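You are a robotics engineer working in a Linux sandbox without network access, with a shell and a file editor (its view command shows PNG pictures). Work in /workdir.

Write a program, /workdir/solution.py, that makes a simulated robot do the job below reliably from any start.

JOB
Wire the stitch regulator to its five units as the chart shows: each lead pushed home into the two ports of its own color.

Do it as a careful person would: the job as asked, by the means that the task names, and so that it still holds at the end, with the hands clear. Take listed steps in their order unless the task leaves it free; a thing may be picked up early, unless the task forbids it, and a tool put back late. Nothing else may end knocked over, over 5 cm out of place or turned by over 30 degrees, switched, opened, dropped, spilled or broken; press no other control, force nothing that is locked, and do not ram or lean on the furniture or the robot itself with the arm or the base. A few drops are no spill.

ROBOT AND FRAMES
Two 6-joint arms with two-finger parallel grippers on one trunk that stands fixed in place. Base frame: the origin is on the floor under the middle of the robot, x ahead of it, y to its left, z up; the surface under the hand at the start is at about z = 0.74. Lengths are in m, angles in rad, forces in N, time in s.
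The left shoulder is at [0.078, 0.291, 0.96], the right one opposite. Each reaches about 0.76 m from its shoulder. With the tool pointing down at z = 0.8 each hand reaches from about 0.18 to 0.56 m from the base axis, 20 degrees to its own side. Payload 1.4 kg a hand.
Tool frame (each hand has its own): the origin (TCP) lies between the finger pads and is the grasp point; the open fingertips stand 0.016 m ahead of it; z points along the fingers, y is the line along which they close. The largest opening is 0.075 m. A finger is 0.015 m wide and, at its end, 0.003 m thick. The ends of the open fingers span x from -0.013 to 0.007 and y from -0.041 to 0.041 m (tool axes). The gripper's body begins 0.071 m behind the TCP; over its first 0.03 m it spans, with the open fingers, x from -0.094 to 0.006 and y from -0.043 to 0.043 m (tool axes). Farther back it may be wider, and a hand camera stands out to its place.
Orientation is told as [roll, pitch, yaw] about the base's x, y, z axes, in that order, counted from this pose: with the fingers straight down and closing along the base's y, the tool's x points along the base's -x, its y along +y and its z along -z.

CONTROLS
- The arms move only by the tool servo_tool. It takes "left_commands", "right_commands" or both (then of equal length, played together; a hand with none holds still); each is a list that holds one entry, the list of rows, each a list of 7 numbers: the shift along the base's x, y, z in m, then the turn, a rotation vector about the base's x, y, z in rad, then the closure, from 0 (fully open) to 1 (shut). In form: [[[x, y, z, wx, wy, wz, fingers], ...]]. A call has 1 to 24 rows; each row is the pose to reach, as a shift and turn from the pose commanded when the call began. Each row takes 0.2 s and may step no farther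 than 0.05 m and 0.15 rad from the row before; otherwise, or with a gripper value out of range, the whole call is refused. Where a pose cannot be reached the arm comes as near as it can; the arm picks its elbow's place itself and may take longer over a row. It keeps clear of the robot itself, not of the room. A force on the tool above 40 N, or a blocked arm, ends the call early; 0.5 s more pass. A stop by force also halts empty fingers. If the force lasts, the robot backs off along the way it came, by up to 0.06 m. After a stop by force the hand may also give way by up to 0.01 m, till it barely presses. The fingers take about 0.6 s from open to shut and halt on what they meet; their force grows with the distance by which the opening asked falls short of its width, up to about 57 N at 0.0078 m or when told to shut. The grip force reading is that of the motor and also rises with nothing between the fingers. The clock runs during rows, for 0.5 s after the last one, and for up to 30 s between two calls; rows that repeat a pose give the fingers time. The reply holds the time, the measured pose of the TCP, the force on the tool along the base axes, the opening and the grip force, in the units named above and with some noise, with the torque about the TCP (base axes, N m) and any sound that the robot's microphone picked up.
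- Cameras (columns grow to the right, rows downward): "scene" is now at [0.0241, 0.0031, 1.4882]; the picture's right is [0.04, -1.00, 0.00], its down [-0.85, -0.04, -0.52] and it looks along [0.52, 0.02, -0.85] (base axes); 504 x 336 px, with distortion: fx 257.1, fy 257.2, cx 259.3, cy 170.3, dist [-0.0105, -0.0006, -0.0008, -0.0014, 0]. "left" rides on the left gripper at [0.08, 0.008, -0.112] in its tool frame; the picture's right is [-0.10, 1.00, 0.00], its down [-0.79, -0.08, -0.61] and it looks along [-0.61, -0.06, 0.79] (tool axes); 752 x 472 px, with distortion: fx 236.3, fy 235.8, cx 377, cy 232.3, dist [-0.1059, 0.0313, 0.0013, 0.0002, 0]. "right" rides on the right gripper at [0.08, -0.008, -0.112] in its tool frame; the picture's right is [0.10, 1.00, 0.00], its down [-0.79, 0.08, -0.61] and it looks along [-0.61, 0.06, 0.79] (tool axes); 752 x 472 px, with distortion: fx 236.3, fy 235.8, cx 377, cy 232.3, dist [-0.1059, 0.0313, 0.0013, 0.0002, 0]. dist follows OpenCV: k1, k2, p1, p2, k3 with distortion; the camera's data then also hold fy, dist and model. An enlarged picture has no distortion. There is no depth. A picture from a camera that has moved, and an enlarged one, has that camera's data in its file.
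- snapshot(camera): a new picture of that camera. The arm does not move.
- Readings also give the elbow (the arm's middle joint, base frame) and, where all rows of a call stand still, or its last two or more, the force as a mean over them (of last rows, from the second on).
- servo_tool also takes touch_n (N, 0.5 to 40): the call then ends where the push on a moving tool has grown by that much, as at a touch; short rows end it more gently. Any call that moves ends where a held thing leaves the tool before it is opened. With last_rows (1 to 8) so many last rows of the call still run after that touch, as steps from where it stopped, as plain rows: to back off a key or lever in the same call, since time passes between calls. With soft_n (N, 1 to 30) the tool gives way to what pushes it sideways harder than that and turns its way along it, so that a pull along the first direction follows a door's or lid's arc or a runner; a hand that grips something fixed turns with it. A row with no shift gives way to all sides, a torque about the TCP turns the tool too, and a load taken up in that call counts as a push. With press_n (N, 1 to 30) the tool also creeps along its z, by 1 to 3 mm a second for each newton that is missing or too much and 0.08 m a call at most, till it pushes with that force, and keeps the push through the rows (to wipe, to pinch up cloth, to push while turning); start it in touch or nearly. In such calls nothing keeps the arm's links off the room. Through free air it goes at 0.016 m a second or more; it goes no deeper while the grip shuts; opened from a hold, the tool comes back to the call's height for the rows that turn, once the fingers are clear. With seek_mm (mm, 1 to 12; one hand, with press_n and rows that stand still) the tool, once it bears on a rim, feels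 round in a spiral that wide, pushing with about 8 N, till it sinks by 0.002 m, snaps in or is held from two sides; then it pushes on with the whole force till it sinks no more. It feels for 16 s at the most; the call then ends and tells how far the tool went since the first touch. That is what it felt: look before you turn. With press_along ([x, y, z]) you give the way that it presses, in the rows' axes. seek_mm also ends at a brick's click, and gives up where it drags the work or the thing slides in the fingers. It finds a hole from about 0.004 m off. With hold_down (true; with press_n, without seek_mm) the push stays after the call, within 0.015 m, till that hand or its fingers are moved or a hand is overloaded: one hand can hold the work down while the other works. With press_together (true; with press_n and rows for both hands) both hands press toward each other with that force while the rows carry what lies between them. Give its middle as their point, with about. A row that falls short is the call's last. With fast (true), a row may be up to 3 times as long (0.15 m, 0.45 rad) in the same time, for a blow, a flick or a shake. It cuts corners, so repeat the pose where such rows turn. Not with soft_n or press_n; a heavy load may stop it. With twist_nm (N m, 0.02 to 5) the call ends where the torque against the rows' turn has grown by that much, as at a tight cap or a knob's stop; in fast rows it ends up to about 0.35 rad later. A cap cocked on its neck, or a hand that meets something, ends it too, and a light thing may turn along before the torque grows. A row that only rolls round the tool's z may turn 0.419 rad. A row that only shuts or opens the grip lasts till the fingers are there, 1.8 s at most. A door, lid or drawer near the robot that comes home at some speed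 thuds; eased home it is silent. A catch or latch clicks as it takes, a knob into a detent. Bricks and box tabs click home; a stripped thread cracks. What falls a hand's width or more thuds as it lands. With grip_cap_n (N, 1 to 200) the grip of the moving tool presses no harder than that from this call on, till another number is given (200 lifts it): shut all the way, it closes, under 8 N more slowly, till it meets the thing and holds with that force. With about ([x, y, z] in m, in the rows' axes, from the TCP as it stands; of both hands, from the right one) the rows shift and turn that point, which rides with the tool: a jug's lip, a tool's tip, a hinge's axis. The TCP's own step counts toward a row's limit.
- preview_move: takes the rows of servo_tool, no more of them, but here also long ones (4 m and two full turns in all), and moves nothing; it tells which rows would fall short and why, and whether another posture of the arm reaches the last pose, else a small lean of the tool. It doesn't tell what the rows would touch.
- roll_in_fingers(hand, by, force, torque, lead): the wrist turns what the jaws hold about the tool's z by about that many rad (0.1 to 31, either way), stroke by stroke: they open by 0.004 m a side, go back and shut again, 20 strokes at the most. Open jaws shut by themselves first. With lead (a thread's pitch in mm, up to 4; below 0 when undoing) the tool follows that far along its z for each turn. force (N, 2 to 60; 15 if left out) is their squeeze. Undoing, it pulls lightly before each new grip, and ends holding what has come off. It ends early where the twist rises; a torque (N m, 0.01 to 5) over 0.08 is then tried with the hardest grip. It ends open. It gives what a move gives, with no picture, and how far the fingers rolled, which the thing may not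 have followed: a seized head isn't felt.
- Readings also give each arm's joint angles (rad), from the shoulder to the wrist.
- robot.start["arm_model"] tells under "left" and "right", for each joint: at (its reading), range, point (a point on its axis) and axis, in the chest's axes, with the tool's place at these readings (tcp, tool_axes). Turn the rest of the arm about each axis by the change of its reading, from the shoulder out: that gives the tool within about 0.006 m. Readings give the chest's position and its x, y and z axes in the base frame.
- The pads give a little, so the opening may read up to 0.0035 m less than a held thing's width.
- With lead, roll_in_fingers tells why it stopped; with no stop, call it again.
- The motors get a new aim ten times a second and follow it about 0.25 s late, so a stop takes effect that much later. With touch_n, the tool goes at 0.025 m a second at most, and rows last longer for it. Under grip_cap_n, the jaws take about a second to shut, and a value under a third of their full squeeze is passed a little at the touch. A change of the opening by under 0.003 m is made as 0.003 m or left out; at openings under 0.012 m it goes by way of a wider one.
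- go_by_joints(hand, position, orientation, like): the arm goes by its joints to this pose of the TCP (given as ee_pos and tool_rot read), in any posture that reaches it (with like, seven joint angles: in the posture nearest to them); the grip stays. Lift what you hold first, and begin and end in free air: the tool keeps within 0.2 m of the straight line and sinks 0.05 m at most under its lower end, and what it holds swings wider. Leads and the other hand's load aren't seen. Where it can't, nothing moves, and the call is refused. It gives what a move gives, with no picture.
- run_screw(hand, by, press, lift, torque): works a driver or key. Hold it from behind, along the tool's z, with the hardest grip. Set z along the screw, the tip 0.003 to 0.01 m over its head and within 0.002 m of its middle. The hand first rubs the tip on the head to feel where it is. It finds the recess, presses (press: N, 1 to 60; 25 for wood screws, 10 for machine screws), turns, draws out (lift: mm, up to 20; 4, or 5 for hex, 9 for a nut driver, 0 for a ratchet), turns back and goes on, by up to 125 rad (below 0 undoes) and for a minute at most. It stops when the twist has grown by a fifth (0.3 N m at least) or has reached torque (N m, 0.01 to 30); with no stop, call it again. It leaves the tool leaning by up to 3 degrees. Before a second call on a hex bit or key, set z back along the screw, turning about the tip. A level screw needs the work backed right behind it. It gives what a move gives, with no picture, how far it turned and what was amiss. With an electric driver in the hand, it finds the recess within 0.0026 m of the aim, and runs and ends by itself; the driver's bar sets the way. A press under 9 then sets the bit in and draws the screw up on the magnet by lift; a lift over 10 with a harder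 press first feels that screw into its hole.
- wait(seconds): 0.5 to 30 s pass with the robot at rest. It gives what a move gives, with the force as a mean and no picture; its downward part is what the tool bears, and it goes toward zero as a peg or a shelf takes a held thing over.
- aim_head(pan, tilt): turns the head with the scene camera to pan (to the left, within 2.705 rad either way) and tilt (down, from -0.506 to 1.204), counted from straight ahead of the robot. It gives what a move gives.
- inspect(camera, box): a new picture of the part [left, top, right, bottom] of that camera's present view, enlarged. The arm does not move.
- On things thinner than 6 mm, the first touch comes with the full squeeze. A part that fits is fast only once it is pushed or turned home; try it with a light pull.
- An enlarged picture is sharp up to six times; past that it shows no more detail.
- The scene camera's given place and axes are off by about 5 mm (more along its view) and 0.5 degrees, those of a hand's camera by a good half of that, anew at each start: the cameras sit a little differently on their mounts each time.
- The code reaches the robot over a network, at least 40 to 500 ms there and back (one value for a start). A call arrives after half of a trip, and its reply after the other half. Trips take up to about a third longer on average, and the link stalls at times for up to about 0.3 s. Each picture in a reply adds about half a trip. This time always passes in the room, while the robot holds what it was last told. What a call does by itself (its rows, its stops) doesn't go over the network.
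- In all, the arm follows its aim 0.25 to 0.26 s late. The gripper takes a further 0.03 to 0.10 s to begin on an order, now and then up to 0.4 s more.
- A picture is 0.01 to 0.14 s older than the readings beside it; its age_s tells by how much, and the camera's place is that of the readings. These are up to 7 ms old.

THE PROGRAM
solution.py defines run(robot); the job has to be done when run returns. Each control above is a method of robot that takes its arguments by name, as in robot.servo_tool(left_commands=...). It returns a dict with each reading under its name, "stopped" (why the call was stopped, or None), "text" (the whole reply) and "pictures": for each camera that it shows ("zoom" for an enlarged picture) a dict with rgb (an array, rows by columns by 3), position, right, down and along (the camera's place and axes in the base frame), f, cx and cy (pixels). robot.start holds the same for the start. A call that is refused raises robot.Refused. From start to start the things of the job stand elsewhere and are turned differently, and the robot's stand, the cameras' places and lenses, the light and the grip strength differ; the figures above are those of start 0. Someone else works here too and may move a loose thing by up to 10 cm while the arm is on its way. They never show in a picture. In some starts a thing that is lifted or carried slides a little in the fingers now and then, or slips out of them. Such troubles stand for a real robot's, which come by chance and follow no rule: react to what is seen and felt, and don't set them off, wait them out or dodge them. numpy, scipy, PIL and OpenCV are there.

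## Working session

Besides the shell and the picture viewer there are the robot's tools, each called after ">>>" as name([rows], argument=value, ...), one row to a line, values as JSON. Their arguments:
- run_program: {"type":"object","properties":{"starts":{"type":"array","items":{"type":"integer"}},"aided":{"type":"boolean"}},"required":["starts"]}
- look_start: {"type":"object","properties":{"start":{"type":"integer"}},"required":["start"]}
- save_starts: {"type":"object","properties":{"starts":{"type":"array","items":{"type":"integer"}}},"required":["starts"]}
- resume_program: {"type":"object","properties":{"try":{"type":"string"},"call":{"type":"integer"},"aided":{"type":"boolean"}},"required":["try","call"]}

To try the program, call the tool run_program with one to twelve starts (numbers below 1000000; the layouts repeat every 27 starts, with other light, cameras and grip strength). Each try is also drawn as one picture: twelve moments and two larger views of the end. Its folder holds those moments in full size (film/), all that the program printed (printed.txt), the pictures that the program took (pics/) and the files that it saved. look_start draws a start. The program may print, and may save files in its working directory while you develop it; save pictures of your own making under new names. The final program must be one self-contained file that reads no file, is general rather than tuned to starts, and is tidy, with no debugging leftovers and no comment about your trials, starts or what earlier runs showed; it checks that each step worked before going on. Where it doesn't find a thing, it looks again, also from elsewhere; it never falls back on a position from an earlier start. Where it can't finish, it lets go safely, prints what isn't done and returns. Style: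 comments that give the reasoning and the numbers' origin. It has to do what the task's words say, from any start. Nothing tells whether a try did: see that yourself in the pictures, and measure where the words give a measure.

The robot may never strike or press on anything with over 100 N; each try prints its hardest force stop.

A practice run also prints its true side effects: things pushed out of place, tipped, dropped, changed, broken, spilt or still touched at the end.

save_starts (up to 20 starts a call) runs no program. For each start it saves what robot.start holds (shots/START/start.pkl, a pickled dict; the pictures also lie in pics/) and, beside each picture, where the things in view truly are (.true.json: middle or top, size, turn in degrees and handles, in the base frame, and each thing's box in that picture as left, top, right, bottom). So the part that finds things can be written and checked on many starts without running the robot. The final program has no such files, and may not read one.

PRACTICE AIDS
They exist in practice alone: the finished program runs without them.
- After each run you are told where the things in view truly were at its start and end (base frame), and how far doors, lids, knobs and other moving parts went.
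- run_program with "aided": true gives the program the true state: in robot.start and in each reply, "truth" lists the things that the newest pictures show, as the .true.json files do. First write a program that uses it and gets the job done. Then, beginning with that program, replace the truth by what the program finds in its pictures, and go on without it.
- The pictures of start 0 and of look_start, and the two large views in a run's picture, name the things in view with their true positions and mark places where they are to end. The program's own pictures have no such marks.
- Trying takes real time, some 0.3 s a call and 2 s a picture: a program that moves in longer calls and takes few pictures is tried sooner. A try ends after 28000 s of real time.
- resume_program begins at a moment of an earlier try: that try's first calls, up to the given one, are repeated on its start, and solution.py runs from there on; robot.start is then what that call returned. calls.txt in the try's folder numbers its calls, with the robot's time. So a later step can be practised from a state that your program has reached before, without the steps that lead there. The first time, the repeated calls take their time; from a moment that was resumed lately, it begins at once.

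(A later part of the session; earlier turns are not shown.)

```bash
cd /workdir && sed -n '/^109 STEP/,/^17[0-9] /p' runs/030_start0/notes.txt | grep -vE "see|at 13|blocked"| cut -c1-135; sed -n '/^321 STEP/,/^408 SETBACK/p' runs/030_start0/notes.txt | grep -v -E "LAYOUT|SEATED" | cut -c1-150
```

```text
109 STEP 0.6 right red (-112,-406 264) A 35 ->  9
116   grasp miss [ 1.8 -1.5 -1.6] [-0.5 -0.9  0.9]
119   hold [ 1.1  0.2 -0.1] [ 0.3  0.1 -0.1] 1.0 0.0168
122   slid? [-0.   0.1 -0. ] [ 0.  0. -0.] 1.0 0.0168
125   at 4 [-6.4 -0.7 -2.3] [-0.   0.4 -0. ] [-2.   0.2  0.3]  true [-10.  -7.  -1.] -90.0 89
126   in [ 2.  -0.9 -1.2] [-0.1  0.4 -0.1] [-2.3  0.4  0.5]  true [-1. -7.  0.] -90.0 89
128   feel 0 [5.2 0.9 0.1] [ 0.1 -0.3  0.3] [0.9 0.7 0.9]  true [ 1. -6.  1.] -90.0 90
130   slide [ 4.3  0.6 -2.8] [-0.1  3.3  0.3] [-9.9  0.8  6.5]  true [-0. -7.  0.] -90.0 86
133   slide [  3.3  -2.6 -13.1] [-0.6  4.1  0.1] [-5.2  0.5  0.6]  true [ -1.  -9. -10.] -90.0 83
134   straight [ 1.9 -2.  -2.2] [-0.1  0.3 -0.2] [-2.6  0.9 -0.2]  true [-2. -9. -3.] -91.0 80
137   push 24 [-5.5 -2.7 -3.7] [-0.9  2.6 -0.2] [ 0.3 -0.5  0.1]  true [-10. -10.  -3.] -91.0 78
140   slide [ 5.3 -1.  -9.7] [-0.6  3.1  0.1] [-4.7 -0.1  0.6]  true [ -0.  -8. -10.] -90.0 74
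143   slide [ 7.8 -1.7 -4.8] [-0.3  3.8  0. ] [-5.7 -0.3  0.2]  true [ 2. -9. -6.] -90.0 66
144   straight [ 6.7 -1.2  0.2] [ 0.1  1.3 -0.2] [-3.7 -0.8  0.9]  true [-0. -7. -4.] -91.0 64
147   push 24 [-5.1 -1.3 -1.4] [-0.2  4.8 -0. ] [3.2 1.7 0. ]  true [-12.  -9.  -3.] -91.0 61
150   slide [10.4  0.2 -2.5] [-0.1  2.5  0.1] [-5.5  0.3  0.1]  true [ 3. -7. -5.] -90.0 61
153   slide [10.6 -1.7 -4.3] [-0.4  0.8  0.2] [-4.9 -0.2  0.3]  true [ 3. -9. -9.] -90.0 61
154   straight [ 9.9 -1.4  1.1] [-0.5 -2.   0.1] [-3.5 -0.8  0.9]  true [ 2. -9. -7.] -90.0 59
157   push 27 [ 2.7 -2.5  0.1] [-0.5  0.1  0.1] [ 2.3  0.3 -0.4]  true [ -6. -10.  -6.] -90.0 56
160   slide [12.8 -1.8  1.5] [-0.6  3.6 -0.4] [-6.2 -0.4  0.3]  true [ 6. -9. -3.] -91.0 53
164   hold [-2.  -0.   1.5] [0.2 1.7 0.2] 0.66 0.017
169   grasp miss [ 6.6 -0.5 -0.3] [-2.7 -0.9  0.2]
321 STEP 2.0 left green (-183,128 92) A 3 -> (-172,183 69) 2
324   see green [-181.6  124.9  -36.1] [-0.2 -0.1 92.2] 1.0 err [14.  2. -1.] 0
326   see green [-181.6  125.1  -35.6] [ 0.7 -0.4 92.5] 0.95 err [14.  2. -1.] 0
328   see green [-181.3  124.9  -34.6] [ 0.8 -0.6 92.4] 1.0 err [14.  2.  0.] 0
328   grasp miss [ 0.8  1.1 -1.5] [-0.3  1.1  2.5]
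329   width 0.0168 held [-4.1 -0.  11.5] [180.   -2.4 180. ] seen [-4.1 -1.2 11.5] [-179.3   -2.4  179.9]
334   see green [-176.1  175.4  -33.9] [ 9.3 12.1 75.5] 0.35 err [15. 11.  0.] -12
334   grasp miss [ 8.1 -0.2 -2. ] [-0.9  1.1  1.4]
336   see green [-178.5  163.7  -34.3] [ 0.1  4.2 88.3] 0.83 err [13.  5. -0.] -2
336   grasp miss [12.4  0.5  1.7] [-1.7  1.1  1.2]
338   see green [-182.6  151.5  -32.3] [ 0.2  1.6 88.3] 1.0 err [14.  0.  2.] -1
338   grasp miss [14.2  1.2 -1.2] [ 2.1 -0.4 -1. ]
340   width 0.0168 held [-5.5 -0.  17.7] [180.  -36.3 180. ] seen [-5.5 -0.1 17.7] [-179.9  -36.3  179.8]
342   hold [-17.7   0.3  -1.4] [1.9 0.  0.2] 0.89 0.0168
347   see green [-175.9  176.8  -33.6] [ 3.1 13.1 75.5] 0.41 err [16. 13.  0.] -11
347   grasp miss [ 5.7  0.1 -2.5] [ 0.5 -0.3 -0.4]
349   see green [-180.5  164.5  -32.6] [-1.1  1.4 89.2] 1.0 err [14.  2.  2.] -1
349   grasp miss [14.7  1.5 -0.4] [ 0.  -1.  -0.9]
351   see green [-183.   153.9  -33. ] [-0.4  1.  87.9] 1.0 err [13.  1.  1.] -1
351   grasp miss [12.3  1.2  0.4] [-0.2  0.7  0.3]
353   width 0.0172 held [-3.7  0.  16.7] [180.  -36.1 180. ] seen [-3.7  0.  16.7] [179.5 -36.1 179.9]
355   hold [-8.4  0.3  0.3] [ 1.7  3.  -0. ] 1.0 0.017
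360   see green [-177.8  173.6  -33.1] [ 6.  13.2 74.8] 0.37 err [16. 13.  2.] -15
360   grasp miss [ 7.3 -0.2 -4.2] [ 2.1 -0.6 -0.4]
362   see green [-180.5  161.3  -32.8] [-0.2  3.9 89.4] 0.85 err [14.  3.  1.] -3
362   grasp miss [14.2  1.1 -0.2] [ 0.2  0.  -0.9]
364   see green [-182.   150.7  -33.3] [-0.6  3.4 88.8] 0.83 err [13.  3.  1.] -4
364   grasp miss [12.1  1.2  1.7] [-1.2  1.5  0.3]
366   width 0.0168 held [-2.  -0.  17.6] [180.  -37.1 180. ] seen [-2.  -0.  17.6] [179.3 -37.1 179.9]
368   hold [-10.    0.2  -1. ] [ 1.6 -0.5  0.3] 0.96 0.0168
373   see green [-177.4  174.3  -33. ] [ 1.7 12.7 76. ] 0.42 err [15. 11.  2.] -12
373   grasp miss [ 6.3 -0.2 -3.7] [-0.5  1.  -0.4]
375   see green [-181.2  161.3  -32.6] [-1.4  2.5 89.6] 0.92 err [14.  2.  2.] -1
375   grasp miss [14.9  1.6  0.1] [ 1.2 -0.9 -1.2]
377   see green [-182.9  150.5  -33.4] [-1.2  1.9 88.4] 0.84 err [14.  1.  1.] -3
377   grasp miss [12.5  1.3  1.5] [-1.5  2.7  0.6]
379   width 0.017 held [-1.7 -0.  17.5] [180. -37. 180.] seen [-1.7 -0.4 17.5] [178.8 -37.  179.9]
381   hold [-11.2   0.2   0.1] [ 1.4 -1.3  0.3] 0.75 0.0168
381 SETBACK the plug did not go in
388 STEP 2.6 left green (-210,-18 187) A -25 -> (-182,17 231) 5
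392   see green [-210.6  -25.7  -34.7] [  -1.4   -0.7 -172.8] 1.0 err [13. -2.  0.] 0
394   see green [-210.   -25.8  -33.1] [  -1.2   -1.  -172.7] 1.0 err [13. -2.  2.] 0
396   see green [-208.7  -24.9  -32.3] [  -1.    -1.5 -172.4] 1.0 err [15. -1.  3.] 1
396   grasp miss [ 1.9  0.6 -1.2] [ 0.2 -1.8  0.5]
397   width 0.017 held [-2.6 -0.  13. ] [180.  26. 180.] seen [-2.6 -0.7 13. ] [178.5  26.  179.8]
402   see green [-168.9   29.2  -28.5] [   1.1    4.8 -139.6] 0.62 err [23.  9.  7.] 0
402   grasp miss [16.   0.6 -4.9] [-1.8 -0.7 -0.2]
404   see green [-172.7   24.8  -31.2] [  -0.    -4.9 -144.1] 0.65 err [20.  5.  4.] -4
404   grasp miss [-4.1  0.2  3.7] [ 0.1 -1.  -2. ]
406   see green [-164.6   31.9  -25.7] [   0.1   -6.6 -135.3] 0.65 err [28. 12.  9.] 6
406   grasp miss [10.9 -0.2 -3.5] [-1.  -0.8  0.1]
408   width 0.0 held [-4.2 -0.  18.3] [180.  -33.2 180. ] seen [-4.2 -0.8 18.3] [-180.   -33.2  180. ]
408 SETBACK the fingers do not hold the plug alone
```

```bash
cd /workdir && sed -n '/^246 STEP/,/^29[0-9] /p;/^424 STEP/,/released/p;/^684 STEP/,/^73[0-9] /p;/^834 STEP/,/released/p' runs/030_start3/notes.txt | grep -vE "at 13|blocked|at 4"| cut -c1-135
```

```text
246 STEP 2.3 right blue (-179,-17 144) A 20 -> (-159,-25 108) 6
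250   see blue [-180.6  -14.8  -32.5] [ -0.4  -1.  142.9] 1.0 err [-11.  -5.   2.] -0
252   see blue [-180.3  -13.9  -32.8] [ -0.9  -1.1 142.7] 1.0 err [-10.  -4.   2.] -0
254   see blue [-180.5  -13.4  -32.6] [ -0.9  -1.4 142.8] 1.0 err [-11.  -3.   2.] -0
254   grasp miss [0.1 3.2 0.1] [ 0.3 -1.   1. ]
255   width 0.017 held [-5.1 -0.  15. ] [180.  -18.9 180. ] seen [-5.1 -3.4 15. ] [ 178.4  -18.9 -179.8]
260   see blue [-157.9  -28.7  -31.3] [ -0.4  -0.3 107.8] 0.61 err [-4. -5.  4.] -21
260   grasp miss [ 2.   1.9 -3.6] [-0.4  0.1  1.1]
262   see blue [-157.2  -30.7  -29.9] [ -1.    0.1 107.6] 0.52 err [-3. -5.  3.] -21
262   grasp miss [ 1.8  1.7 -3.4] [ 0.4  1.1 -2.5]
264   see blue [-157.7  -32.2  -29.5] [ -0.9  -0.2 107.6] 0.56 err [-5. -4.  3.] -20
264   grasp miss [ 0.8  1.7 -3. ] [ 1.3  0.5 -1.6]
266   width 0.0173 held [-6.9 -0.  15.6] [180.  -34.4 180. ] seen [-6.9 -2.3 15.6] [178.9 -34.4 179.8]
268   hold [ 1.5 -0.4  0.3] [-0.8  3.3 -0. ] 1.0 0.0173
271   slid? [ 0.   0.3 -0.2] [ 0. -0. -0.] 1.0 0.017
275   in [-2.3  0.8  0.4] [-0.1  0.6  0.3] [-5.6 -1.3  1.7]  true [10.  8. -1.] -91.0 91
277   feel 0 [-0.6  0.   0.4] [0.2 0.5 0.7] [-3.5  0.3  3. ]  true [11.  7. -1.] -91.0 91
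280   in [-3.   0.1  0.2] [-0.3  0.7  0.3] [-5.3 -1.6  3.1]  true [10.  7. -1.] -91.0 91
282   feel 0 [-0.5  0.1  0.4] [-0.1  0.6  0.2] [-6.2 -1.4  2.1]  true [11.  7.  0.] -91.0 91
285   in [-3.   0.1 -0.1] [-0.3  0.8  0.3] [-5.9 -1.6  3.7]  true [10.  7.  0.] -91.0 91
287   feel 0 [0.3 0.  0.4] [0.1 0.6 0.4] [-8.2 -2.3  2.4]  true [12.  7. -1.] -91.0 91
290   in [-4.1 -0.6 -5.3] [-0.6  1.3  0.2] [-3.5 -1.1  0.4]  true [ 8.  6. -6.] -91.0 90
424 STEP 1.3 right blue (-158,-32 108) A 35 ->  6
427   see blue [-161.2  -29.7  -34.3] [ -0.8  -1.5 108.1] 0.99 err [-11.  -2.  -0.] 1
429   see blue [-161.   -28.9  -33.9] [ -1.7  -1.9 108.1] 0.95 err [-11.  -1.   0.] 1
431   see blue [-160.7  -28.6  -33.6] [ -2.3  -1.8 108.2] 0.91 err [-11.  -0.   0.] 1
431   grasp miss [0.5 0.1 0.8] [0.1 0.4 1.5]
432   width 0.0168 held [-3.9 -0.  18. ] [180.  -33.8 180. ] seen [-3.9 -0.1 18. ] [177.6 -33.8 179.9]
434   hold [-1.2  0.5  0.5] [ 0.6  0.7 -0.2] 1.0 0.0168
437   slid? [-0.2  0.  -0.2] [ 0.  0. -0.] 0.92 0.0168
441   in [ 1.5 -0.5 -1.7] [0.  0.5 0.2] [-1.8 -1.  -0.1]  true [ 9.  6. -1.] -90.0 89
443   feel 0 [ 4.2  0.3 -0.3] [ 0.4 -0.2  0.1] [-1.1  1.1  1.4]  true [11.  7.  0.] -90.0 89
444   push 19 [10.3  0.5 -0.4] [ 0.4 -0.6  0.2] [-4.8 -1.3 -1.6] snap true [18.  7.  0.] -90.0 90
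447   released true [17.  7.  0.] -90.0 90
684 STEP 3.0 left black (-200,144 214) A 20 -> (-175,133 251) 3
688   see black [-205.4  138.8  -35.3] [  -0.6   -1.3 -144.3] 1.0 err [-14. -12.  -0.] -0
690   see black [-204.8  138.   -34.5] [  -0.3   -1.8 -144.2] 0.97 err [-13. -13.   0.] -0
692   see black [-202.4  139.8  -33.5] [   0.3   -0.8 -144.3] 0.91 err [-11. -11.   2.] -0
692   grasp miss [ 2.8 -5.1 -1.3] [-1.4 -0.6  0.7]
694   see black [-202.   139.7  -33. ] [   1.    -0.8 -143.6] 0.98 err [-10. -11.   2.] 0
694   grasp miss [ 0.8 -0.5 -0.1] [-0.6  0.3 -1.9]
695   width 0.017 held [-4.6  0.  14.6] [180.  -19.2 180. ] seen [-4.6  0.7 14.6] [-178.5  -19.2  179.2]
700   see black [-178.2  132.4  -36.1] [   0.7   -0.  -108.3] 0.53 err [ -4. -11.  -1.] 34
700   grasp miss [-3.5 -1.7  1.1] [-1.6 -0.7  1. ]
701   width 0.017 held [-7.1  0.  20.5] [180. -35. 180.] seen [-7.1  1.9 20.5] [-178.8  -35.  -180. ]
703   hold [ 7.8  0.2 -3.4] [ 0.8 -2.7 -0.1] 0.75 0.017
708   see black [-182.5  121.4  -40.2] [  -0.6   -0.  -115.1] 0.48 err [ -7. -21.  -5.] 24
708   grasp miss [-14.3  -2.2   1.8] [-0.5 -0.4  1.5]
710   see black [-183.7  115.1  -39.1] [  10.8   15.4 -107. ] 0.61 err [ -7. -18.  -4.] 29
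710   grasp miss [-7.9 -0.9 -1.2] [1.2 0.8 3.1]
712   see black [-182.2  116.1  -36.3] [  93.3    6.  -107.5] 0.57 err [ -4. -14.  -2.] 31
712   grasp miss [-1.1 -4.9  2.3] [1.  1.  2.4]
714   width 0.017 held [-4.6  0.  17.7] [180.  -36.8 180. ] seen [-4.6  0.2 17.7] [-86.5 -36.8 179.8]
716   hold [ 3.1 -0.   6. ] [-0.6 -3.9  0. ] 1.0 0.017
719   slid? [0.  0.1 0.1] [ 0. -0. -0.] 1.0 0.017
723   in [-1.6  1.4  0.4] [ 0.4  0.7 -0.2] [-5.4  2.1  2.1]  true [10.  8. -1.] -92.0 92
725   feel 0 [-0.4  1.   0.6] [ 0.4  0.3 -0.2] [-3.9  0.7  1.5]  true [12.  8. -1.] -91.0 92
728   in [-2.7  0.8 -0.6] [ 0.6  0.6 -0.3] [-4.5  1.3  3. ]  true [10.  7. -1.] -91.0 92
730   feel 0 [0.5 0.8 0.4] [ 0.4  0.1 -0.2] [-3.6 -0.8  1.2]  true [13.  7. -1.] -91.0 93
834 STEP 1.7 left black (-187,135 251) A 35 ->  3
837   see black [-189.4  128.4  -33.9] [   1.3   -1.  -108.9] 0.93 err [-12. -14.   0.] -1
839   see black [-189.3  127.8  -32.9] [   2.3   -1.3 -108.9] 0.96 err [-12. -14.   1.] -1
841   see black [-188.5  127.6  -32. ] [   3.2   -1.2 -108.6] 0.96 err [-11. -14.   2.] -1
841   grasp miss [ 1.3 -3.7 -1.5] [ 1.6 -0.8  0.3]
842   width 0.017 held [-4.6  0.  15.7] [180.  -34.2 180. ] seen [-4.6  3.9 15.7] [-176.   -34.2  179.4]
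844   hold [-1.  -0.4 -0.1] [-0.6  1.1  0.1] 1.0 0.017
847   slid? [-0.1  0.2  0.2] [ 0.  0. -0.] 0.97 0.017
851   in [ 3.  -1.4  0.6] [-0.4 -0.4 -0.1] [-3.5  1.6  0.2]  true [10.  5.  1.] -90.0 90
853   feel 0 [ 2.4  6.4 -0.4] [ 1.  -0.   0.6] [-1.4  0.6 -0.6]  true [ 9. 13.  0.] -90.0 89
856   in [ 3.  -0.5  0.7] [-0.  -0.1  0.2] [-2.1  1.7  0.9]  true [10.  6.  2.] -90.0 89
858   feel 0 [ 4.6 -0.1  0.2] [-0.2 -0.5  0.3] [-0.7 -0.1  0.5]  true [11.  7.  0.] -90.0 89
859   push 19 [12.4  0.2  0.3] [-0.6 -0.9  0.2] [-0.4 -1.6 -1.9] snap true [19.  7.  0.] -90.0 89
862   released true [19.  7.  0.] -90.0 89
```

```bash
cd /workdir && for r in 0 1 3 4; do awk '/ STEP /{on=($5=="red" && $NF ~ /^[79]$/); if(on)print} on&&$1>'$([ $r = 0 ] && echo 180 || echo 0)'&&/ (feel 0|push [0-9]+|straight|slide) /' runs/030_start$r/notes.txt | cut -c1-130; done
```

```text
61 STEP 2.6 right red (-152,-187 134) A 3 -> (-139,-165 100) 7
109 STEP 0.6 right red (-112,-406 264) A 35 ->  9
184   feel 0 [ 4.  -0.   1.3] [-0.  -0.5 -0. ] [ 1.2  1.2 -1.4]  true [-0. -7.  2.] -90.0 90
186   slide [12.8  0.3 -0.6] [-0.3  1.1  0.2] [-7.6  0.7  3.3]  true [10. -6.  1.] -90.0 88
189   slide [13.7  0.6 -0.9] [-0.2  1.5  0.4] [-8.8  0.9  6.8]  true [10. -6.  1.] -90.0 88
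190   straight [14.  -0.4  0.8] [ 0.   0.  -0.1] [1.  1.1 3.1]  true [10. -6.  0.] -90.0 89
192   push 24 [20.6  0.8  1.4] [ 0.1 -1.1  0.1] [-7.7  0.4 -1.6]  true [16. -6.  1.] -90.0 88
193   straight [20.5  0.2  0.9] [ 0.2 -1.  -0. ] [0.7 1.2 1.1]  true [16. -6.  1.] -90.0 89
194   push 24 [33.3  0.9  2.3] [ 0.2 -3.1  0.1] [ 0.6  0.4 -3.3] snap true [29. -6.  0.] -90.0 91
156 STEP 2.1 right red (-180,-238 122) A 35 ->  7
175   feel 0 [ 7.4 -0.7 -0. ] [ 0.3 -1.2 -0.2] [ 0.5  0.9 -3.2]  true [18.  5.  0.] -89.0 91
177   slide [12.5 -0.5 -0.4] [-0.6  1.1  0.5] [-6.4 -2.7  2.3]  true [24.  4.  1.] -89.0 88
180   slide [12.6 -0.4 -0.5] [-1.   1.6  0.9] [-7.8 -3.1  2.6]  true [24.  4.  1.] -88.0 88
181   straight [11.3  0.1  0.4] [-0.4  0.1  0.3] [1.5 1.7 1.2]  true [24.  4.  0.] -89.0 89
183   push 24 [21.  -0.2  0.8] [ 0.6 -0.9  0. ] [-5.3 -3.  -2.2]  true [32.  5.  0.] -90.0 89
184   push 24 [31.8 -0.9  0.7] [ 1.  -2.1 -0.5] [-2.3 -2.5 -0.6] snap true [43.  5.  0.] -90.0 90
207 STEP 1.6 right red (-81,-320 249) A -25 -> (-125,-316 305) 9
237   feel 0 [4.1 1.2 0.8] [ 0.1 -0.5  0.3] [-2.6 -0.3 -1. ]  true [15.  5.  1.] -91.0 90
239   slide [12.8  1.6 -0.9] [-0.3  1.6  0.5] [-6.8 -0.5  3.9]  true [25.  5.  1.] -90.0 88
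242   slide [12.9  1.4 -0.9] [0.  1.7 0.4] [-7.3 -0.4  4.1]  true [25.  5.  1.] -90.0 88
243   straight [12.3  2.6 -0.1] [0.4 0.  0.3] [-2.1 -1.2  2.6]  true [24.  5.  0.] -91.0 89
245   push 24 [26.   0.5  1.8] [ 0.5 -2.   0.1] [ 0.1  0.8 -3.9]  true [38.  5.  0.] -90.0 89
246   push 24 [32.1 -0.3  0.7] [ 0.3 -1.6 -0. ] [-3.7  1.3  2.1] snap true [44.  5.  0.] -90.0 90
516 STEP 1.6 right red (-125,-360 239) A 20 -> (-113,-338 269) 9
541   feel 0 [4.4 0.8 0.5] [ 0.2 -0.3  0.1] [0.4 0.  0.7]  true [21.  7.  1.] -91.0 90
543   slide [12.9  1.5 -1.3] [ 0.7  1.8 -0. ] [-7.9  0.1  5.7]  true [29.  7.  1.] -91.0 88
546   slide [12.4  0.9 -0.4] [ 0.5  2.3 -0.1] [-8.7  0.6  5. ]  true [30.  7.  1.] -91.0 87
547   straight [11.6 -0.1  0.7] [0.1 0.2 0.1] [1.2 0.1 0.8]  true [29.  7.  1.] -90.0 89
549   push 24 [21.6  0.5  1.5] [-0.  -1.4  0.1] [-3.2  0.  -1.3]  true [39.  7.  0.] -90.0 89
550   straight [20.4 -0.6  0.3] [ 0.  -0.6 -0.2] [ 0.6 -0.8  3. ]  true [39.  7.  0.] -90.0 89
551   push 24 [31.2 -0.1  1.6] [-0.2 -2.3  0.1] [-2.7  1.9 -1.2] snap true [49.  7.  0.] -90.0 90
574 STEP 1.1 right red (-202,-118 123) A 35 ->  7
593   feel 0 [ 4.5 -0.1  0.5] [ 0.3 -0.5  0.2] [-2.7 -0.1 -1.6]  true [22.  7.  0.] -90.0 90
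595   slide [11.7  0.1 -0.3] [-0.6  2.   0.7] [-7.4 -0.9  5.1]  true [30.  7.  1.] -89.0 88
598   slide [11.9  0.1 -0.4] [-0.7  2.1  0.8] [-8.5 -1.   5.5]  true [30.  6.  1.] -89.0 88
599   straight [10.4  1.7  1. ] [-0.3  0.3  0.3] [ 0.3 -0.5  1.8]  true [30.  7.  0.] -90.0 90
600   push 24 [29.7 -0.5  4.5] [ 0.9 -3.  -0.2] [-0.7 -0.3 -4.5] snap true [48.  7.  0.] -90.0 90
404 STEP 0.5 right red (-94,-373 262) A 35 ->  9
423   feel 0 [ 4.8  0.7 -0. ] [ 0.3 -0.3  0.1] [ 0.8  1.7 -2. ]  true [ 7. -1.  1.] -90.0 90
425   slide [12.3  0.2 -0.5] [ 0.   1.5 -0. ] [-6.3  0.5  4.4]  true [16. -1.  1.] -90.0 88
428   slide [13.6  0.9 -0.9] [0.  1.7 0.1] [-8.5  0.2  6.2]  true [16. -1.  1.] -90.0 88
429   straight [13.   1.   0.4] [0.1 0.1 0.1] [1.5 0.8 2. ]  true [16. -1.  0.] -90.0 89
430   push 24 [32.1  1.8  4.1] [ 0.5 -3.4 -0.1] [-0.6  0.8 -3.7] snap true [35. -1.  0.] -90.0 90
453 STEP 1.9 right red (-201,-122 133) A 35 ->  7
472   feel 0 [ 3.7 -0.5  0.8] [ 0.1 -0.3  0. ] [ 1.6  2.9 -1.5]  true [ 8. -1.  1.] -89.0 89
474   slide [11.7 -0.8 -0.5] [-0.9  2.1  0.3] [-8.4 -4.1  1.7]  true [16. -2.  1.] -89.0 87
477   slide [11.4 -0.7 -0.4] [-1.   1.8  0.5] [-7.1 -1.9  3.5]  true [16. -2.  1.] -89.0 88
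478   straight [10.1  1.3  1.1] [-0.1  0.2  0.2] [1.7 2.8 0.6]  true [16. -2.  1.] -89.0 89
480   push 24 [21.8 -0.6  0.9] [ 0.4 -0.8 -0.3] [-7.5 -2.7 -1.2]  true [26. -1.  0.] -90.0 89
481   straight [20.2  1.6  0.7] [ 0.3 -0.5  0. ] [1.  1.1 1. ]  true [26. -1.  0.] -90.0 89
482   push 24 [30.8  0.   1.1] [ 0.7 -2.1 -0.7] [-1.5 -1.8 -1.5] snap true [36. -1.  0.] -90.0 91
```

```bash
cd /workdir; ls; wc -l src/*.py exp/dbg.py; cat b.sh
```

```text
__pycache__
an1.py
an10.py
an11.py
an12.py
an13.py
an14.py
an15.py
an16.py
an17.py
an2.py
an3.py
an30.py
an31.py
an32.py
an33.py
an34.py
an35.py
an36.py
an4.py
an5.py
an6.py
an7.py
an8.py
an9.py
b.sh
ba.py
brief.py
dev.py
e1.py
ed.py
exp
kin.py
mont.py
o.png
pics
runs
shots
solution.py
src
src_022
src_029
start0
sub.py
t1.py
t2.py
vis0.py
   80 src/a_geo.py
  187 src/b_see.py
  192 src/c_plug.py
   52 src/d_fingers.py
  234 src/e_hand.py
   48 src/f_room.py
  130 src/g_space.py
   80 src/h_layout.py
  199 src/i_plan.py
  389 src/j_skills.py
  102 src/k_run.py
   58 exp/dbg.py
 1751 total
#!/bin/bash
cd /workdir; cat src/[a-y]_*.py "$@" > solution.py; python3 -m py_compile solution.py
```

```bash
cd /workdir; cat src/j_skills.py
```

```text
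# ---------------------------------------------------------------------------
# What a hand does
# ---------------------------------------------------------------------------
PADS = np.array([0, 0, 0.010])                      # tool frame: the middle of the patch by which a plug is held
STIFFNESS = np.array([80, 80, 80, 10, 10, 10.0])    # of the joints, N m per rad, from their give under known pushes


class Worker:
    """Carries out steps with one hand."""

    def __init__(self, hand, space):
        self.hand, self.space, self.row = hand, space, space.row
        self.calibrated = False
        self.held = None                    # the pose of the plug in the tool's frame
        self.seen = None                    # the pose of the plug that was last seen from near
        self.colour = self.port = None      # of the plug in work
        self.tipping = 1                    # the way in which a plug is next tipped over

    def travel(self, goal, height=CARRY):
        path = self.space.route(self.hand, goal, height)
        if path is None:
            raise Setback("no free way")
        self.hand.follow(path)

    def calibrate(self):
        """The camera's seat on the hand from the fingers, then the arm's errors from views of the row."""
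        hand = self.hand
        hand.opening = OPENING
        for x, y, yaw in ((-0.19, 0.2, 0), (-0.17, 0.12, -25), (-0.20, 0.28, 20)):
            self.travel(aim(self.row([x, y * hand.side, 0.09]), np.radians(yaw) * hand.side, 0))
            hand.look()
            view = hand.look(hand.tool.p, 3)
            tool, share = fit_fingers(view, hand.tool, hand.side)
            note(hand.name, "fingers", d6(tool - hand.tool), round(share, 2))  #DBG
            if share > 0.6:
                hand.mount = tool.inv() @ view.pose
                break
        else:
            raise Setback("the fingers were not made out")
        sightings = 0
        for x, y, z, yaw, pitch in ((-0.12, 0.2, 0.06, 0, 25), (-0.07, 0.06, 0.045, -15, 30), (-0.08, 0.22, 0.045, 20, 15),
                                    (-0.09, 0.12, 0.05, 0, 35), (-0.10, 0.26, 0.05, -15, 30)):
            self.travel(aim(self.row([x, y * hand.side, z]), np.radians(yaw) * hand.side, np.radians(pitch)))
            sightings += self.sight()
            if sightings == 3:
                break
        if sightings < 2:
            raise Setback("the hand's camera did not find the ports")
        self.calibrated = True

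    def sight(self):
        view = self.hand.look()
        before = view.pose  #DBG
        fits = self.hand.sight_row(view, self.row)
        if fits is None or not self.calibrated: note("  sight", fits, d6(view.pose - before))  #DBG
        return fits is not None

    # --- taking and laying ---
    def see(self, plug, search=False):
        """A new look at a plug on the table; with search, one that may lie 3 cm from where it is thought."""
        view = self.hand.look(plug.p, 3 if search else 4)
        fit, share = refine_plug(view, self.colour, plug, search)
        note("  see", self.colour, fmt(self.row.inv() @ fit), round(share, 2), off_truth(fit, self.colour))  #DBG
        if share < 0.35:
            raise Setback("the plug is not where it was seen")
        self.seen = fit
        return fit

    def grasp_on(self, plug, backward, pitch):
        """The tool's pose on a plug as seen. The pads square a plug that is rolled by a few degrees, but
        catch it by its edges if it lies aslant on a cable: then the hand slants with it, as far as it can."""
        roll, nose, heading = Rotation.from_matrix(plug.R).as_euler("xyz")
        tilt = np.array([wrap(4 * roll) / 4, nose])
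        tilt = np.sign(tilt) * np.clip(np.abs(tilt) - np.radians([4, 1.5]), 0, np.radians([15, 8]))
        for part in (1, 0.5, 0):
            slanted = Pose(plug.p, Rotation.from_euler("xyz", [*(part * tilt), heading]).as_matrix())
            pose = grasp_pose(slanted, backward, pitch)
            if self.space.allows(self.hand, pose, 0):
                return pose
        raise Setback("the plug lies otherwise than planned")

    def is_round(self, plug, backward, pitch):
        """Whether the open fingers stand where they are to close."""
        miss = turn(-Z * plug.heading()) @ (self.hand.tool.p - self.grasp_on(plug, backward, pitch).p)
        note("  grasp miss", (miss * 1e3).round(1), self.hand.force)  #DBG
        return (np.abs(miss + Z * 0.0005) < ([0.005, 0.005, 0.0035] if self.port is None else [0.0035, 0.005, 0.0025])).all()

    def take(self, step):
        hand, grasp = self.hand, (step.backward, step.pitch)
        hand.opening = GRASP_OPENING
        self.travel(self.grasp_on(step.plug, *grasp).shifted(Z * 0.04), CARRY + 0.04)
        plug = self.see(step.plug, search=True)
        if abs(wrap(plug.heading() - step.plug.heading())) > 0.6:
            raise Setback("the plug lies otherwise than planned")
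        for attempt in range(4):
            if attempt % 2 == 0:
                hand.move(self.grasp_on(plug, *grasp).shifted(Z * 0.016), step=0.015)
                plug = self.see(plug)
            hand.move(self.grasp_on(plug, *grasp), step=0.008, touching=True)
            plug = self.see(plug)
            if self.is_round(plug, *grasp):
                self.close_on(plug, step.backward)
                return
        raise Setback("the fingers did not get round the plug")

    def take_anew(self, spot, pitch):
        """Sets the held plug down and takes it with this pitch. The fingers stay close on both sides,
        so the cable cannot swing it away meanwhile."""
        hand = self.hand
        self.set_down(spot)
        plug = hand.tool @ self.held
        plug = level([*plug.p[:2], TABLE + BODY[2]], plug.heading())
        before = np.arcsin(hand.tool.R[:, 2] @ plug.R[:, 0])
        self.loosen(2 * BODY[1] + 0.007)
        hand.move(*[grasp_pose(plug, False, between) for between in np.linspace(before, pitch, 4)[1:]], step=0.01, touching=True)
        for _ in range(3):
            plug = self.see(plug)
            square = level(plug.p, np.arctan2(-hand.tool.R[0, 1], hand.tool.R[1, 1]))
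            square = Pose(plug.p, turn(Z * (square.heading() - plug.heading())) @ plug.R)
            if self.is_round(square, False, pitch):
                break
            hand.move(self.grasp_on(square, False, pitch), step=0.005, touching=True)
        self.close_on(square, False)

    def close_on(self, plug, backward):
        """The pads centre and square the plug; its place along them and its pitch stay as seen. The opening
        reads 1 mm less than the width of what is held."""
        hand = self.hand
        seen = hand.tool.inv() @ plug
        along, across = unit(seen.R[:, 0] * [1, 0, 1]), -Y if backward else Y
        why = hand.grip(0)
        self.held = Pose(seen.p * [1, 0, 1], np.c_[along, across, np.cross(along, across)])
        note("  width", hand.width, "held", fmt(self.held), "seen", fmt(seen))  #DBG
        if not why and abs(hand.width + 0.001 - 2 * BODY[2]) < 0.0012:
            self.tip_over()
            raise Setback("the plug lay on its side")
        if why or abs(hand.width + 0.001 - 2 * BODY[1]) > 0.0018:
            self.held = None
            raise Setback(why or "the fingers do not hold the plug alone")

    def tip_over(self):
        """A plug on its narrow side falls flat once it is rolled by more than 37 degrees."""
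        hand, plug = self.hand, self.hand.tool @ self.held
        self.tipping *= -1
        for height, sense in itertools.product((0.010, 0.017, 0.025), (self.tipping, -self.tipping)):
            goal = plug.shifted(Z * height) @ Pose(np.zeros(3), turn(X * sense * np.radians(55))) @ self.held.inv()
            path = self.space.allows(hand, goal, 0.3) and hand.path(hand.tool.shifted(Z * height), goal, step=0.015)
            if path:
                note("  tipping", height, sense)  #DBG
                hand.follow(path)
                self.let_go(Z * 0.02 - goal.R[:, 2] * 0.035)
                return

    def set_down(self, spot):
        """The last stretch goes the way that the plug points, which draws the cable straight behind it."""
        goal = spot.shifted(Z * (min(self.seen.p[2] - spot.p[2], 0.002) - 0.001)) @ self.held.inv()
        before = goal.shifted(0.012 * Z - 0.025 * spot.R[:, 0])
        self.travel(before if self.space.allows(self.hand, before, 0.3) else goal.shifted(0.012 * Z))
        self.hand.move(goal, step=0.01, touching=True)

    def loosen(self, opening):
        hand = self.hand
        hand.opening, hand.pull = opening, np.zeros(6)
        hand.send([hand.q] * 3)
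        self.held = None

    def let_go(self, away):
        self.loosen(GRASP_OPENING)
        self.hand.move(self.hand.tool.shifted(away), step=0.02)

    # --- plugging in ---
    def fit_held(self, doubts, front=True, guess=level([0, 0, 0], 0), view=None):
        """The held plug's pose in the tool's frame as the camera sees it, and the share of its outline that fits."""
        hand = self.hand
        view = view or hand.look(hand.tool(self.held.p), 5)

        def hidden(points, places):
            x, y, _ = hand.tool.inv()(places).T         # the pads sink in and hide a little of the sides
            return (np.abs(y) > BODY[1] - 0.0018) & (x < FINGERTIP[0] + 0.001) | (not front) & (points[:, 0] > 0)

        fit, share = fit_plug(view, hand.tool @ self.held @ guess, self.colour, doubts, hidden=hidden)
        return hand.tool.inv() @ fit, share

    def measure_hold(self):
        """Over the table, where its outline is plain: how the plug sits, as it may have slid or tipped."""
        view = self.hand.look(self.hand.tool(self.held.p), 5)
        held, share = self.fit_held([0.002, 0.001, 0.002, 0.01, 0.035, 0.005], view=view)
        if share < 0.75:
            guesses = [Pose([x, 0, z], turn(Y * pitch)) for x, z, pitch in
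                       ((0, 0, 0), (0, -0.005, 0), (0, 0.005, 0), (0.008, 0, 0), (0, -0.002, 0.25), (0, 0.002, -0.25))]
            held, share = max([(held, share + 0.1)] + [
                self.fit_held([0.006, 0.001, 0.004, 0.01, 0.2, 0.005], guess=guess, view=view)
                for guess in guesses], key=lambda item: item[1])
        note("  hold", d6(self.held.inv() @ held - level([0, 0, 0], 0)), round(share, 2), self.hand.width)  #DBG
        if share > 0.4:
            self.held = held

    def has_slid(self):
        """Before the port, whose plate has the plug's own colour, only the plug's rear can be told."""
        held, share = self.fit_held([0.0002, 0.001, 0.003, 0.002, 0.002, 0.002], front=False)
        note("  slid?", d6(self.held.inv() @ held - level([0, 0, 0], 0)), round(share, 2), self.hand.width)  #DBG
        return np.linalg.norm(held.p - self.held.p) > 0.001 if share > 0.5 else self.colour != "black"

    def tip(self):
        """The pose of the held plug's tip in the tool's frame."""
        return self.held @ level([BODY[0] + TIPS[self.colour][0], 0, 0], 0)

    def tool_at(self, depth, aside=(0, 0), pitch=0.0):
        """The tool's pose that has the held plug's tip at this depth in the port."""
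        return self.port @ Pose([depth, *aside], turn(Y * pitch)) @ self.tip().inv()

    def tip_place(self):
        return (self.port.inv() @ self.hand.tool @ self.tip()).p

    def press(self, depth, loads, pitch=0.0):
        """Rows that lean on the plug with these forces (N, along the port's axes). Each joint is sent beyond
        its place by just what gives that force at the tip, so the soft arm does not cock the plug."""
        hand, port = self.hand, self.port
        q = hand.joints_for(self.tool_at(depth, pitch=pitch), hand.q)
        J = hand.jacobian(q + hand.offsets(q), port([depth, 0, 0]) - hand.errors[10:])
        give = J[:3].T @ port.R / STIFFNESS[:, None]
        lead = hand.pull + 0.6 * FRICTION * np.tanh(np.linalg.solve(J, np.r_[port.R[:, 0], 0, 0, 0]) / 0.5)
        hand.send([q + lead + give @ load for load in loads], fast=True)

    def enter(self):
        """From just before the port, brings the tip into its mouth, which takes it from 2 mm off. The arm
        lands within a millimetre or so. A tip that meets the rim is drawn back and tried again, in the end
        a little to each side. Returns whether it is in."""
        hand = self.hand
        hand.move(self.tool_at(-0.013), step=0.008)
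        self.sight()
        note_tip("at 13", self)  #DBG
        for aside in 0.0018 * np.array([(0, 0), (0, 0), (0, 0.5), (0, -1), (1, 0.5), (-1, 0.5)]):
            hand.move(self.tool_at(-0.004, aside), step=0.005)
            note_tip("at 4", self)  #DBG
            hand.move(self.tool_at(0.003, aside), step=0.002, touching=True)
            note_tip("in", self)  #DBG
            way = aside - self.tip_place()[1:]
            way *= 2 / max(np.linalg.norm(way), 0.001)
            self.press(0.001, [[force, *(way * part)] for force, part in
                               ((1.5, 0.5), (2.5, 1), (2.5, 1), (4, 1), (7, 0.5), (10, 0), (10, 0), (6, 0), (3, 0))])
            self.sight()
            note_tip("feel 0", self)  #DBG
            place = self.tip_place()
            # On the rim the depth is seen as up to 2 mm.
            if place[0] > (0.0024 if np.linalg.norm(place[1:]) < 0.001 else 0.0036):
                return True
            hand.move(self.tool_at(-0.011), step=0.007)
        return False

    def follow_pivot(self):
        """A plug that is guided by its port turns between the pads. Its axis runs through the port's mouth,
        which tells by how much. The first 0.4 mm of a miss are put down to play and error of sight."""
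        tip = self.port.inv() @ self.hand.tool @ self.tip()
        miss = tip.p[2] - tip.p[0] * tip.R[2, 0]
        angle = np.sign(miss) * max(abs(miss) - 0.0004, 0) / self.port.inv()(self.hand.tool(PADS))[0]
        pivot = turn(-Y * np.clip(angle, -0.12, 0.12))
        self.held = Pose(PADS - pivot @ PADS, pivot) @ self.held

    def push_home(self):
        """A plug slides in lightly, and takes up to 24 N over its last 8 mm. Cocked by 2 degrees it wedges,
        so it is set straight before each push, and in later pushes tilted a little either way. Over 20 N
        the command lies so far ahead that a push of more than 0.6 s would count as a blocked arm.
        Returns whether the plug snapped in."""
        hand, length = self.hand, TIPS[self.colour][0]
        for attempt, (force, pitch) in enumerate(((19, 0), (24, 0), (24, -1), (24, 1), (27, 0), (27, -2), (27, 2))):
            pitch = np.radians(pitch)
            if self.tip_place()[0] < length - 0.013:
                if attempt:
                    hand.move(self.tool_at(self.tip_place()[0], pitch=pitch), step=0.002, touching=True)
                hand.move(self.tool_at(length - 0.007, pitch=pitch), step=0.002, touching=True)
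                self.sight()
                note_tip("slide", self)  #DBG
                self.follow_pivot()
                if self.tip_place()[0] < length - 0.013 and attempt % 2 == 0:
                    continue
            depth = min(self.tip_place()[0], length)
            if np.linalg.norm((self.tool_at(depth, pitch=pitch) - hand.tool)[3:]) > np.radians(0.7):
                hand.move(self.tool_at(depth, pitch=pitch), step=0.002, touching=True)
                note_tip("straight", self)  #DBG
            self.press(min(depth + 0.004, length), [[f, 0, 0] for f in (5, 10, 15, 18, force, force, 18, force, force, 18, 12, 7, 3)], pitch)
            if "snap" in hand.heard or "click" in hand.heard:
                note_tip(f"push {force}", self)  #DBG
                return True
            self.sight()
            note_tip(f"push {force}", self)  #DBG
            self.follow_pivot()
        return False

    def release(self, number):
        hand = self.hand
        self.space.filled.add(number)
        hand.send([hand.q + 0.3 * hand.lag, hand.q])
        self.let_go(Z * 0.045 - self.port.R[:, 0] * 0.015)
        note("  released", tip_truth(self.colour, self.port))  #DBG

    def sits_well(self):
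        """Whether the pads have the plug's rear half, and the hand has room when the plug is home."""
        x, _, z = self.held.inv()(PADS)
        home = self.hand.joints_for(self.tool_at(TIPS[self.colour][0]))
        return (-0.0135 < x < 0 and -0.003 < z < 0.0075 and self.hand.room(home) > 0.03
                and self.space.clearance(self.hand, home) > -0.002)

    def plug_in(self, number, spot):
        hand, length, pitch = self.hand, TIPS[self.colour][0], PLUGGING_PITCH[number]
        if spot:
            self.take_anew(spot, pitch)
        spot = spot or level([*self.seen.p[:2], TABLE + BODY[2]], self.seen.heading())
        lifted = hand.tool.shifted(Z * 0.035)
        hand.move(lifted, step=0.015)
        for attempt in range(4):
            self.measure_hold()
            if not self.sits_well():
                if attempt == 3:
                    break
                self.take_anew(spot, pitch)
                hand.move(lifted, step=0.015)
                continue
            self.travel(self.tool_at(-0.028, (0, 0.008)))
            self.sight()
            if (attempt >= 2 or not self.has_slid()) and self.enter():
                if self.push_home():
                    self.space.snapped.add(number)
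                if number in self.space.snapped or self.tip_place()[0] > length - 0.0005:
                    self.release(number)
                    return
                hand.move(self.tool_at(-0.008), step=0.004, touching=True)
            hand.move(self.tool_at(-0.028, (0, 0.004)), step=0.01)
            self.travel(lifted)
        raise Setback("the plug did not go in")

    def push_again(self, number, plug):
        """For a plug that stands in its port but is not home. The port tells where it is."""
        hand, goal = self.hand, grasp_pose(plug, False, PLUGGING_PITCH[number])
        hand.opening = GRASP_OPENING
        self.travel(goal.shifted(Z * 0.045 - self.port.R[:, 0] * 0.015), CARRY + 0.04)
        for height in (0.02, 0.007, 0):
            self.sight()
            hand.move(goal.shifted(Z * height), step=0.01)
        self.close_on(plug, False)
        if self.push_home():
            self.space.snapped.add(number)
        self.release(number)

    def do(self, step):
        self.colour, self.seen = step.colour, None
        self.port = None if step.port is None else self.space.port(step.port)
        self.hand.reset_command()
        if not self.calibrated:
            self.calibrate()
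        if step.port in self.space.filled:
            self.push_again(step.port, step.plug)
            return
        self.take(step)
        if step.port is None:
            self.set_down(step.spot)
            self.let_go(Z * 0.05)
        else:
            self.plug_in(step.port, step.spot)

    def put_down(self):
        """Sets what is held onto the table, clear of the ports."""
        hand = self.hand
        plug = hand.tool @ self.held
        place = self.row.inv()(plug.p)
        if place[0] > -0.11 and abs(wrap(plug.heading() - self.row.heading())) < 0.5:
            hand.move(hand.tool.shifted(self.row.R[:, 0] * (-0.11 - place[0])), step=0.015, touching=True)
        for short in (0, 0.005, 0.01, 0.02):
            goal = hand.tool.shifted(Z * (TABLE + BODY[2] + short - plug.p[2]))
            if self.space.allows(hand, goal, -0.5):
                hand.move(goal, step=0.015, touching=True)
                return

    def withdraw(self):
        """From wherever a step ended: lays down what is held, lets go and parks. A stop on the way is
        no reason to stay."""
        hand = self.hand
        with suppress(Setback):
            if self.held and hand.width > 0.008:
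                self.put_down()
        with suppress(Setback):
            if hand.opening < GRASP_OPENING:
                self.let_go(Z * 0.05)
        for _ in range(3):
            with suppress(Setback):
                hand.follow(self.space.way_out(hand))
                break
```

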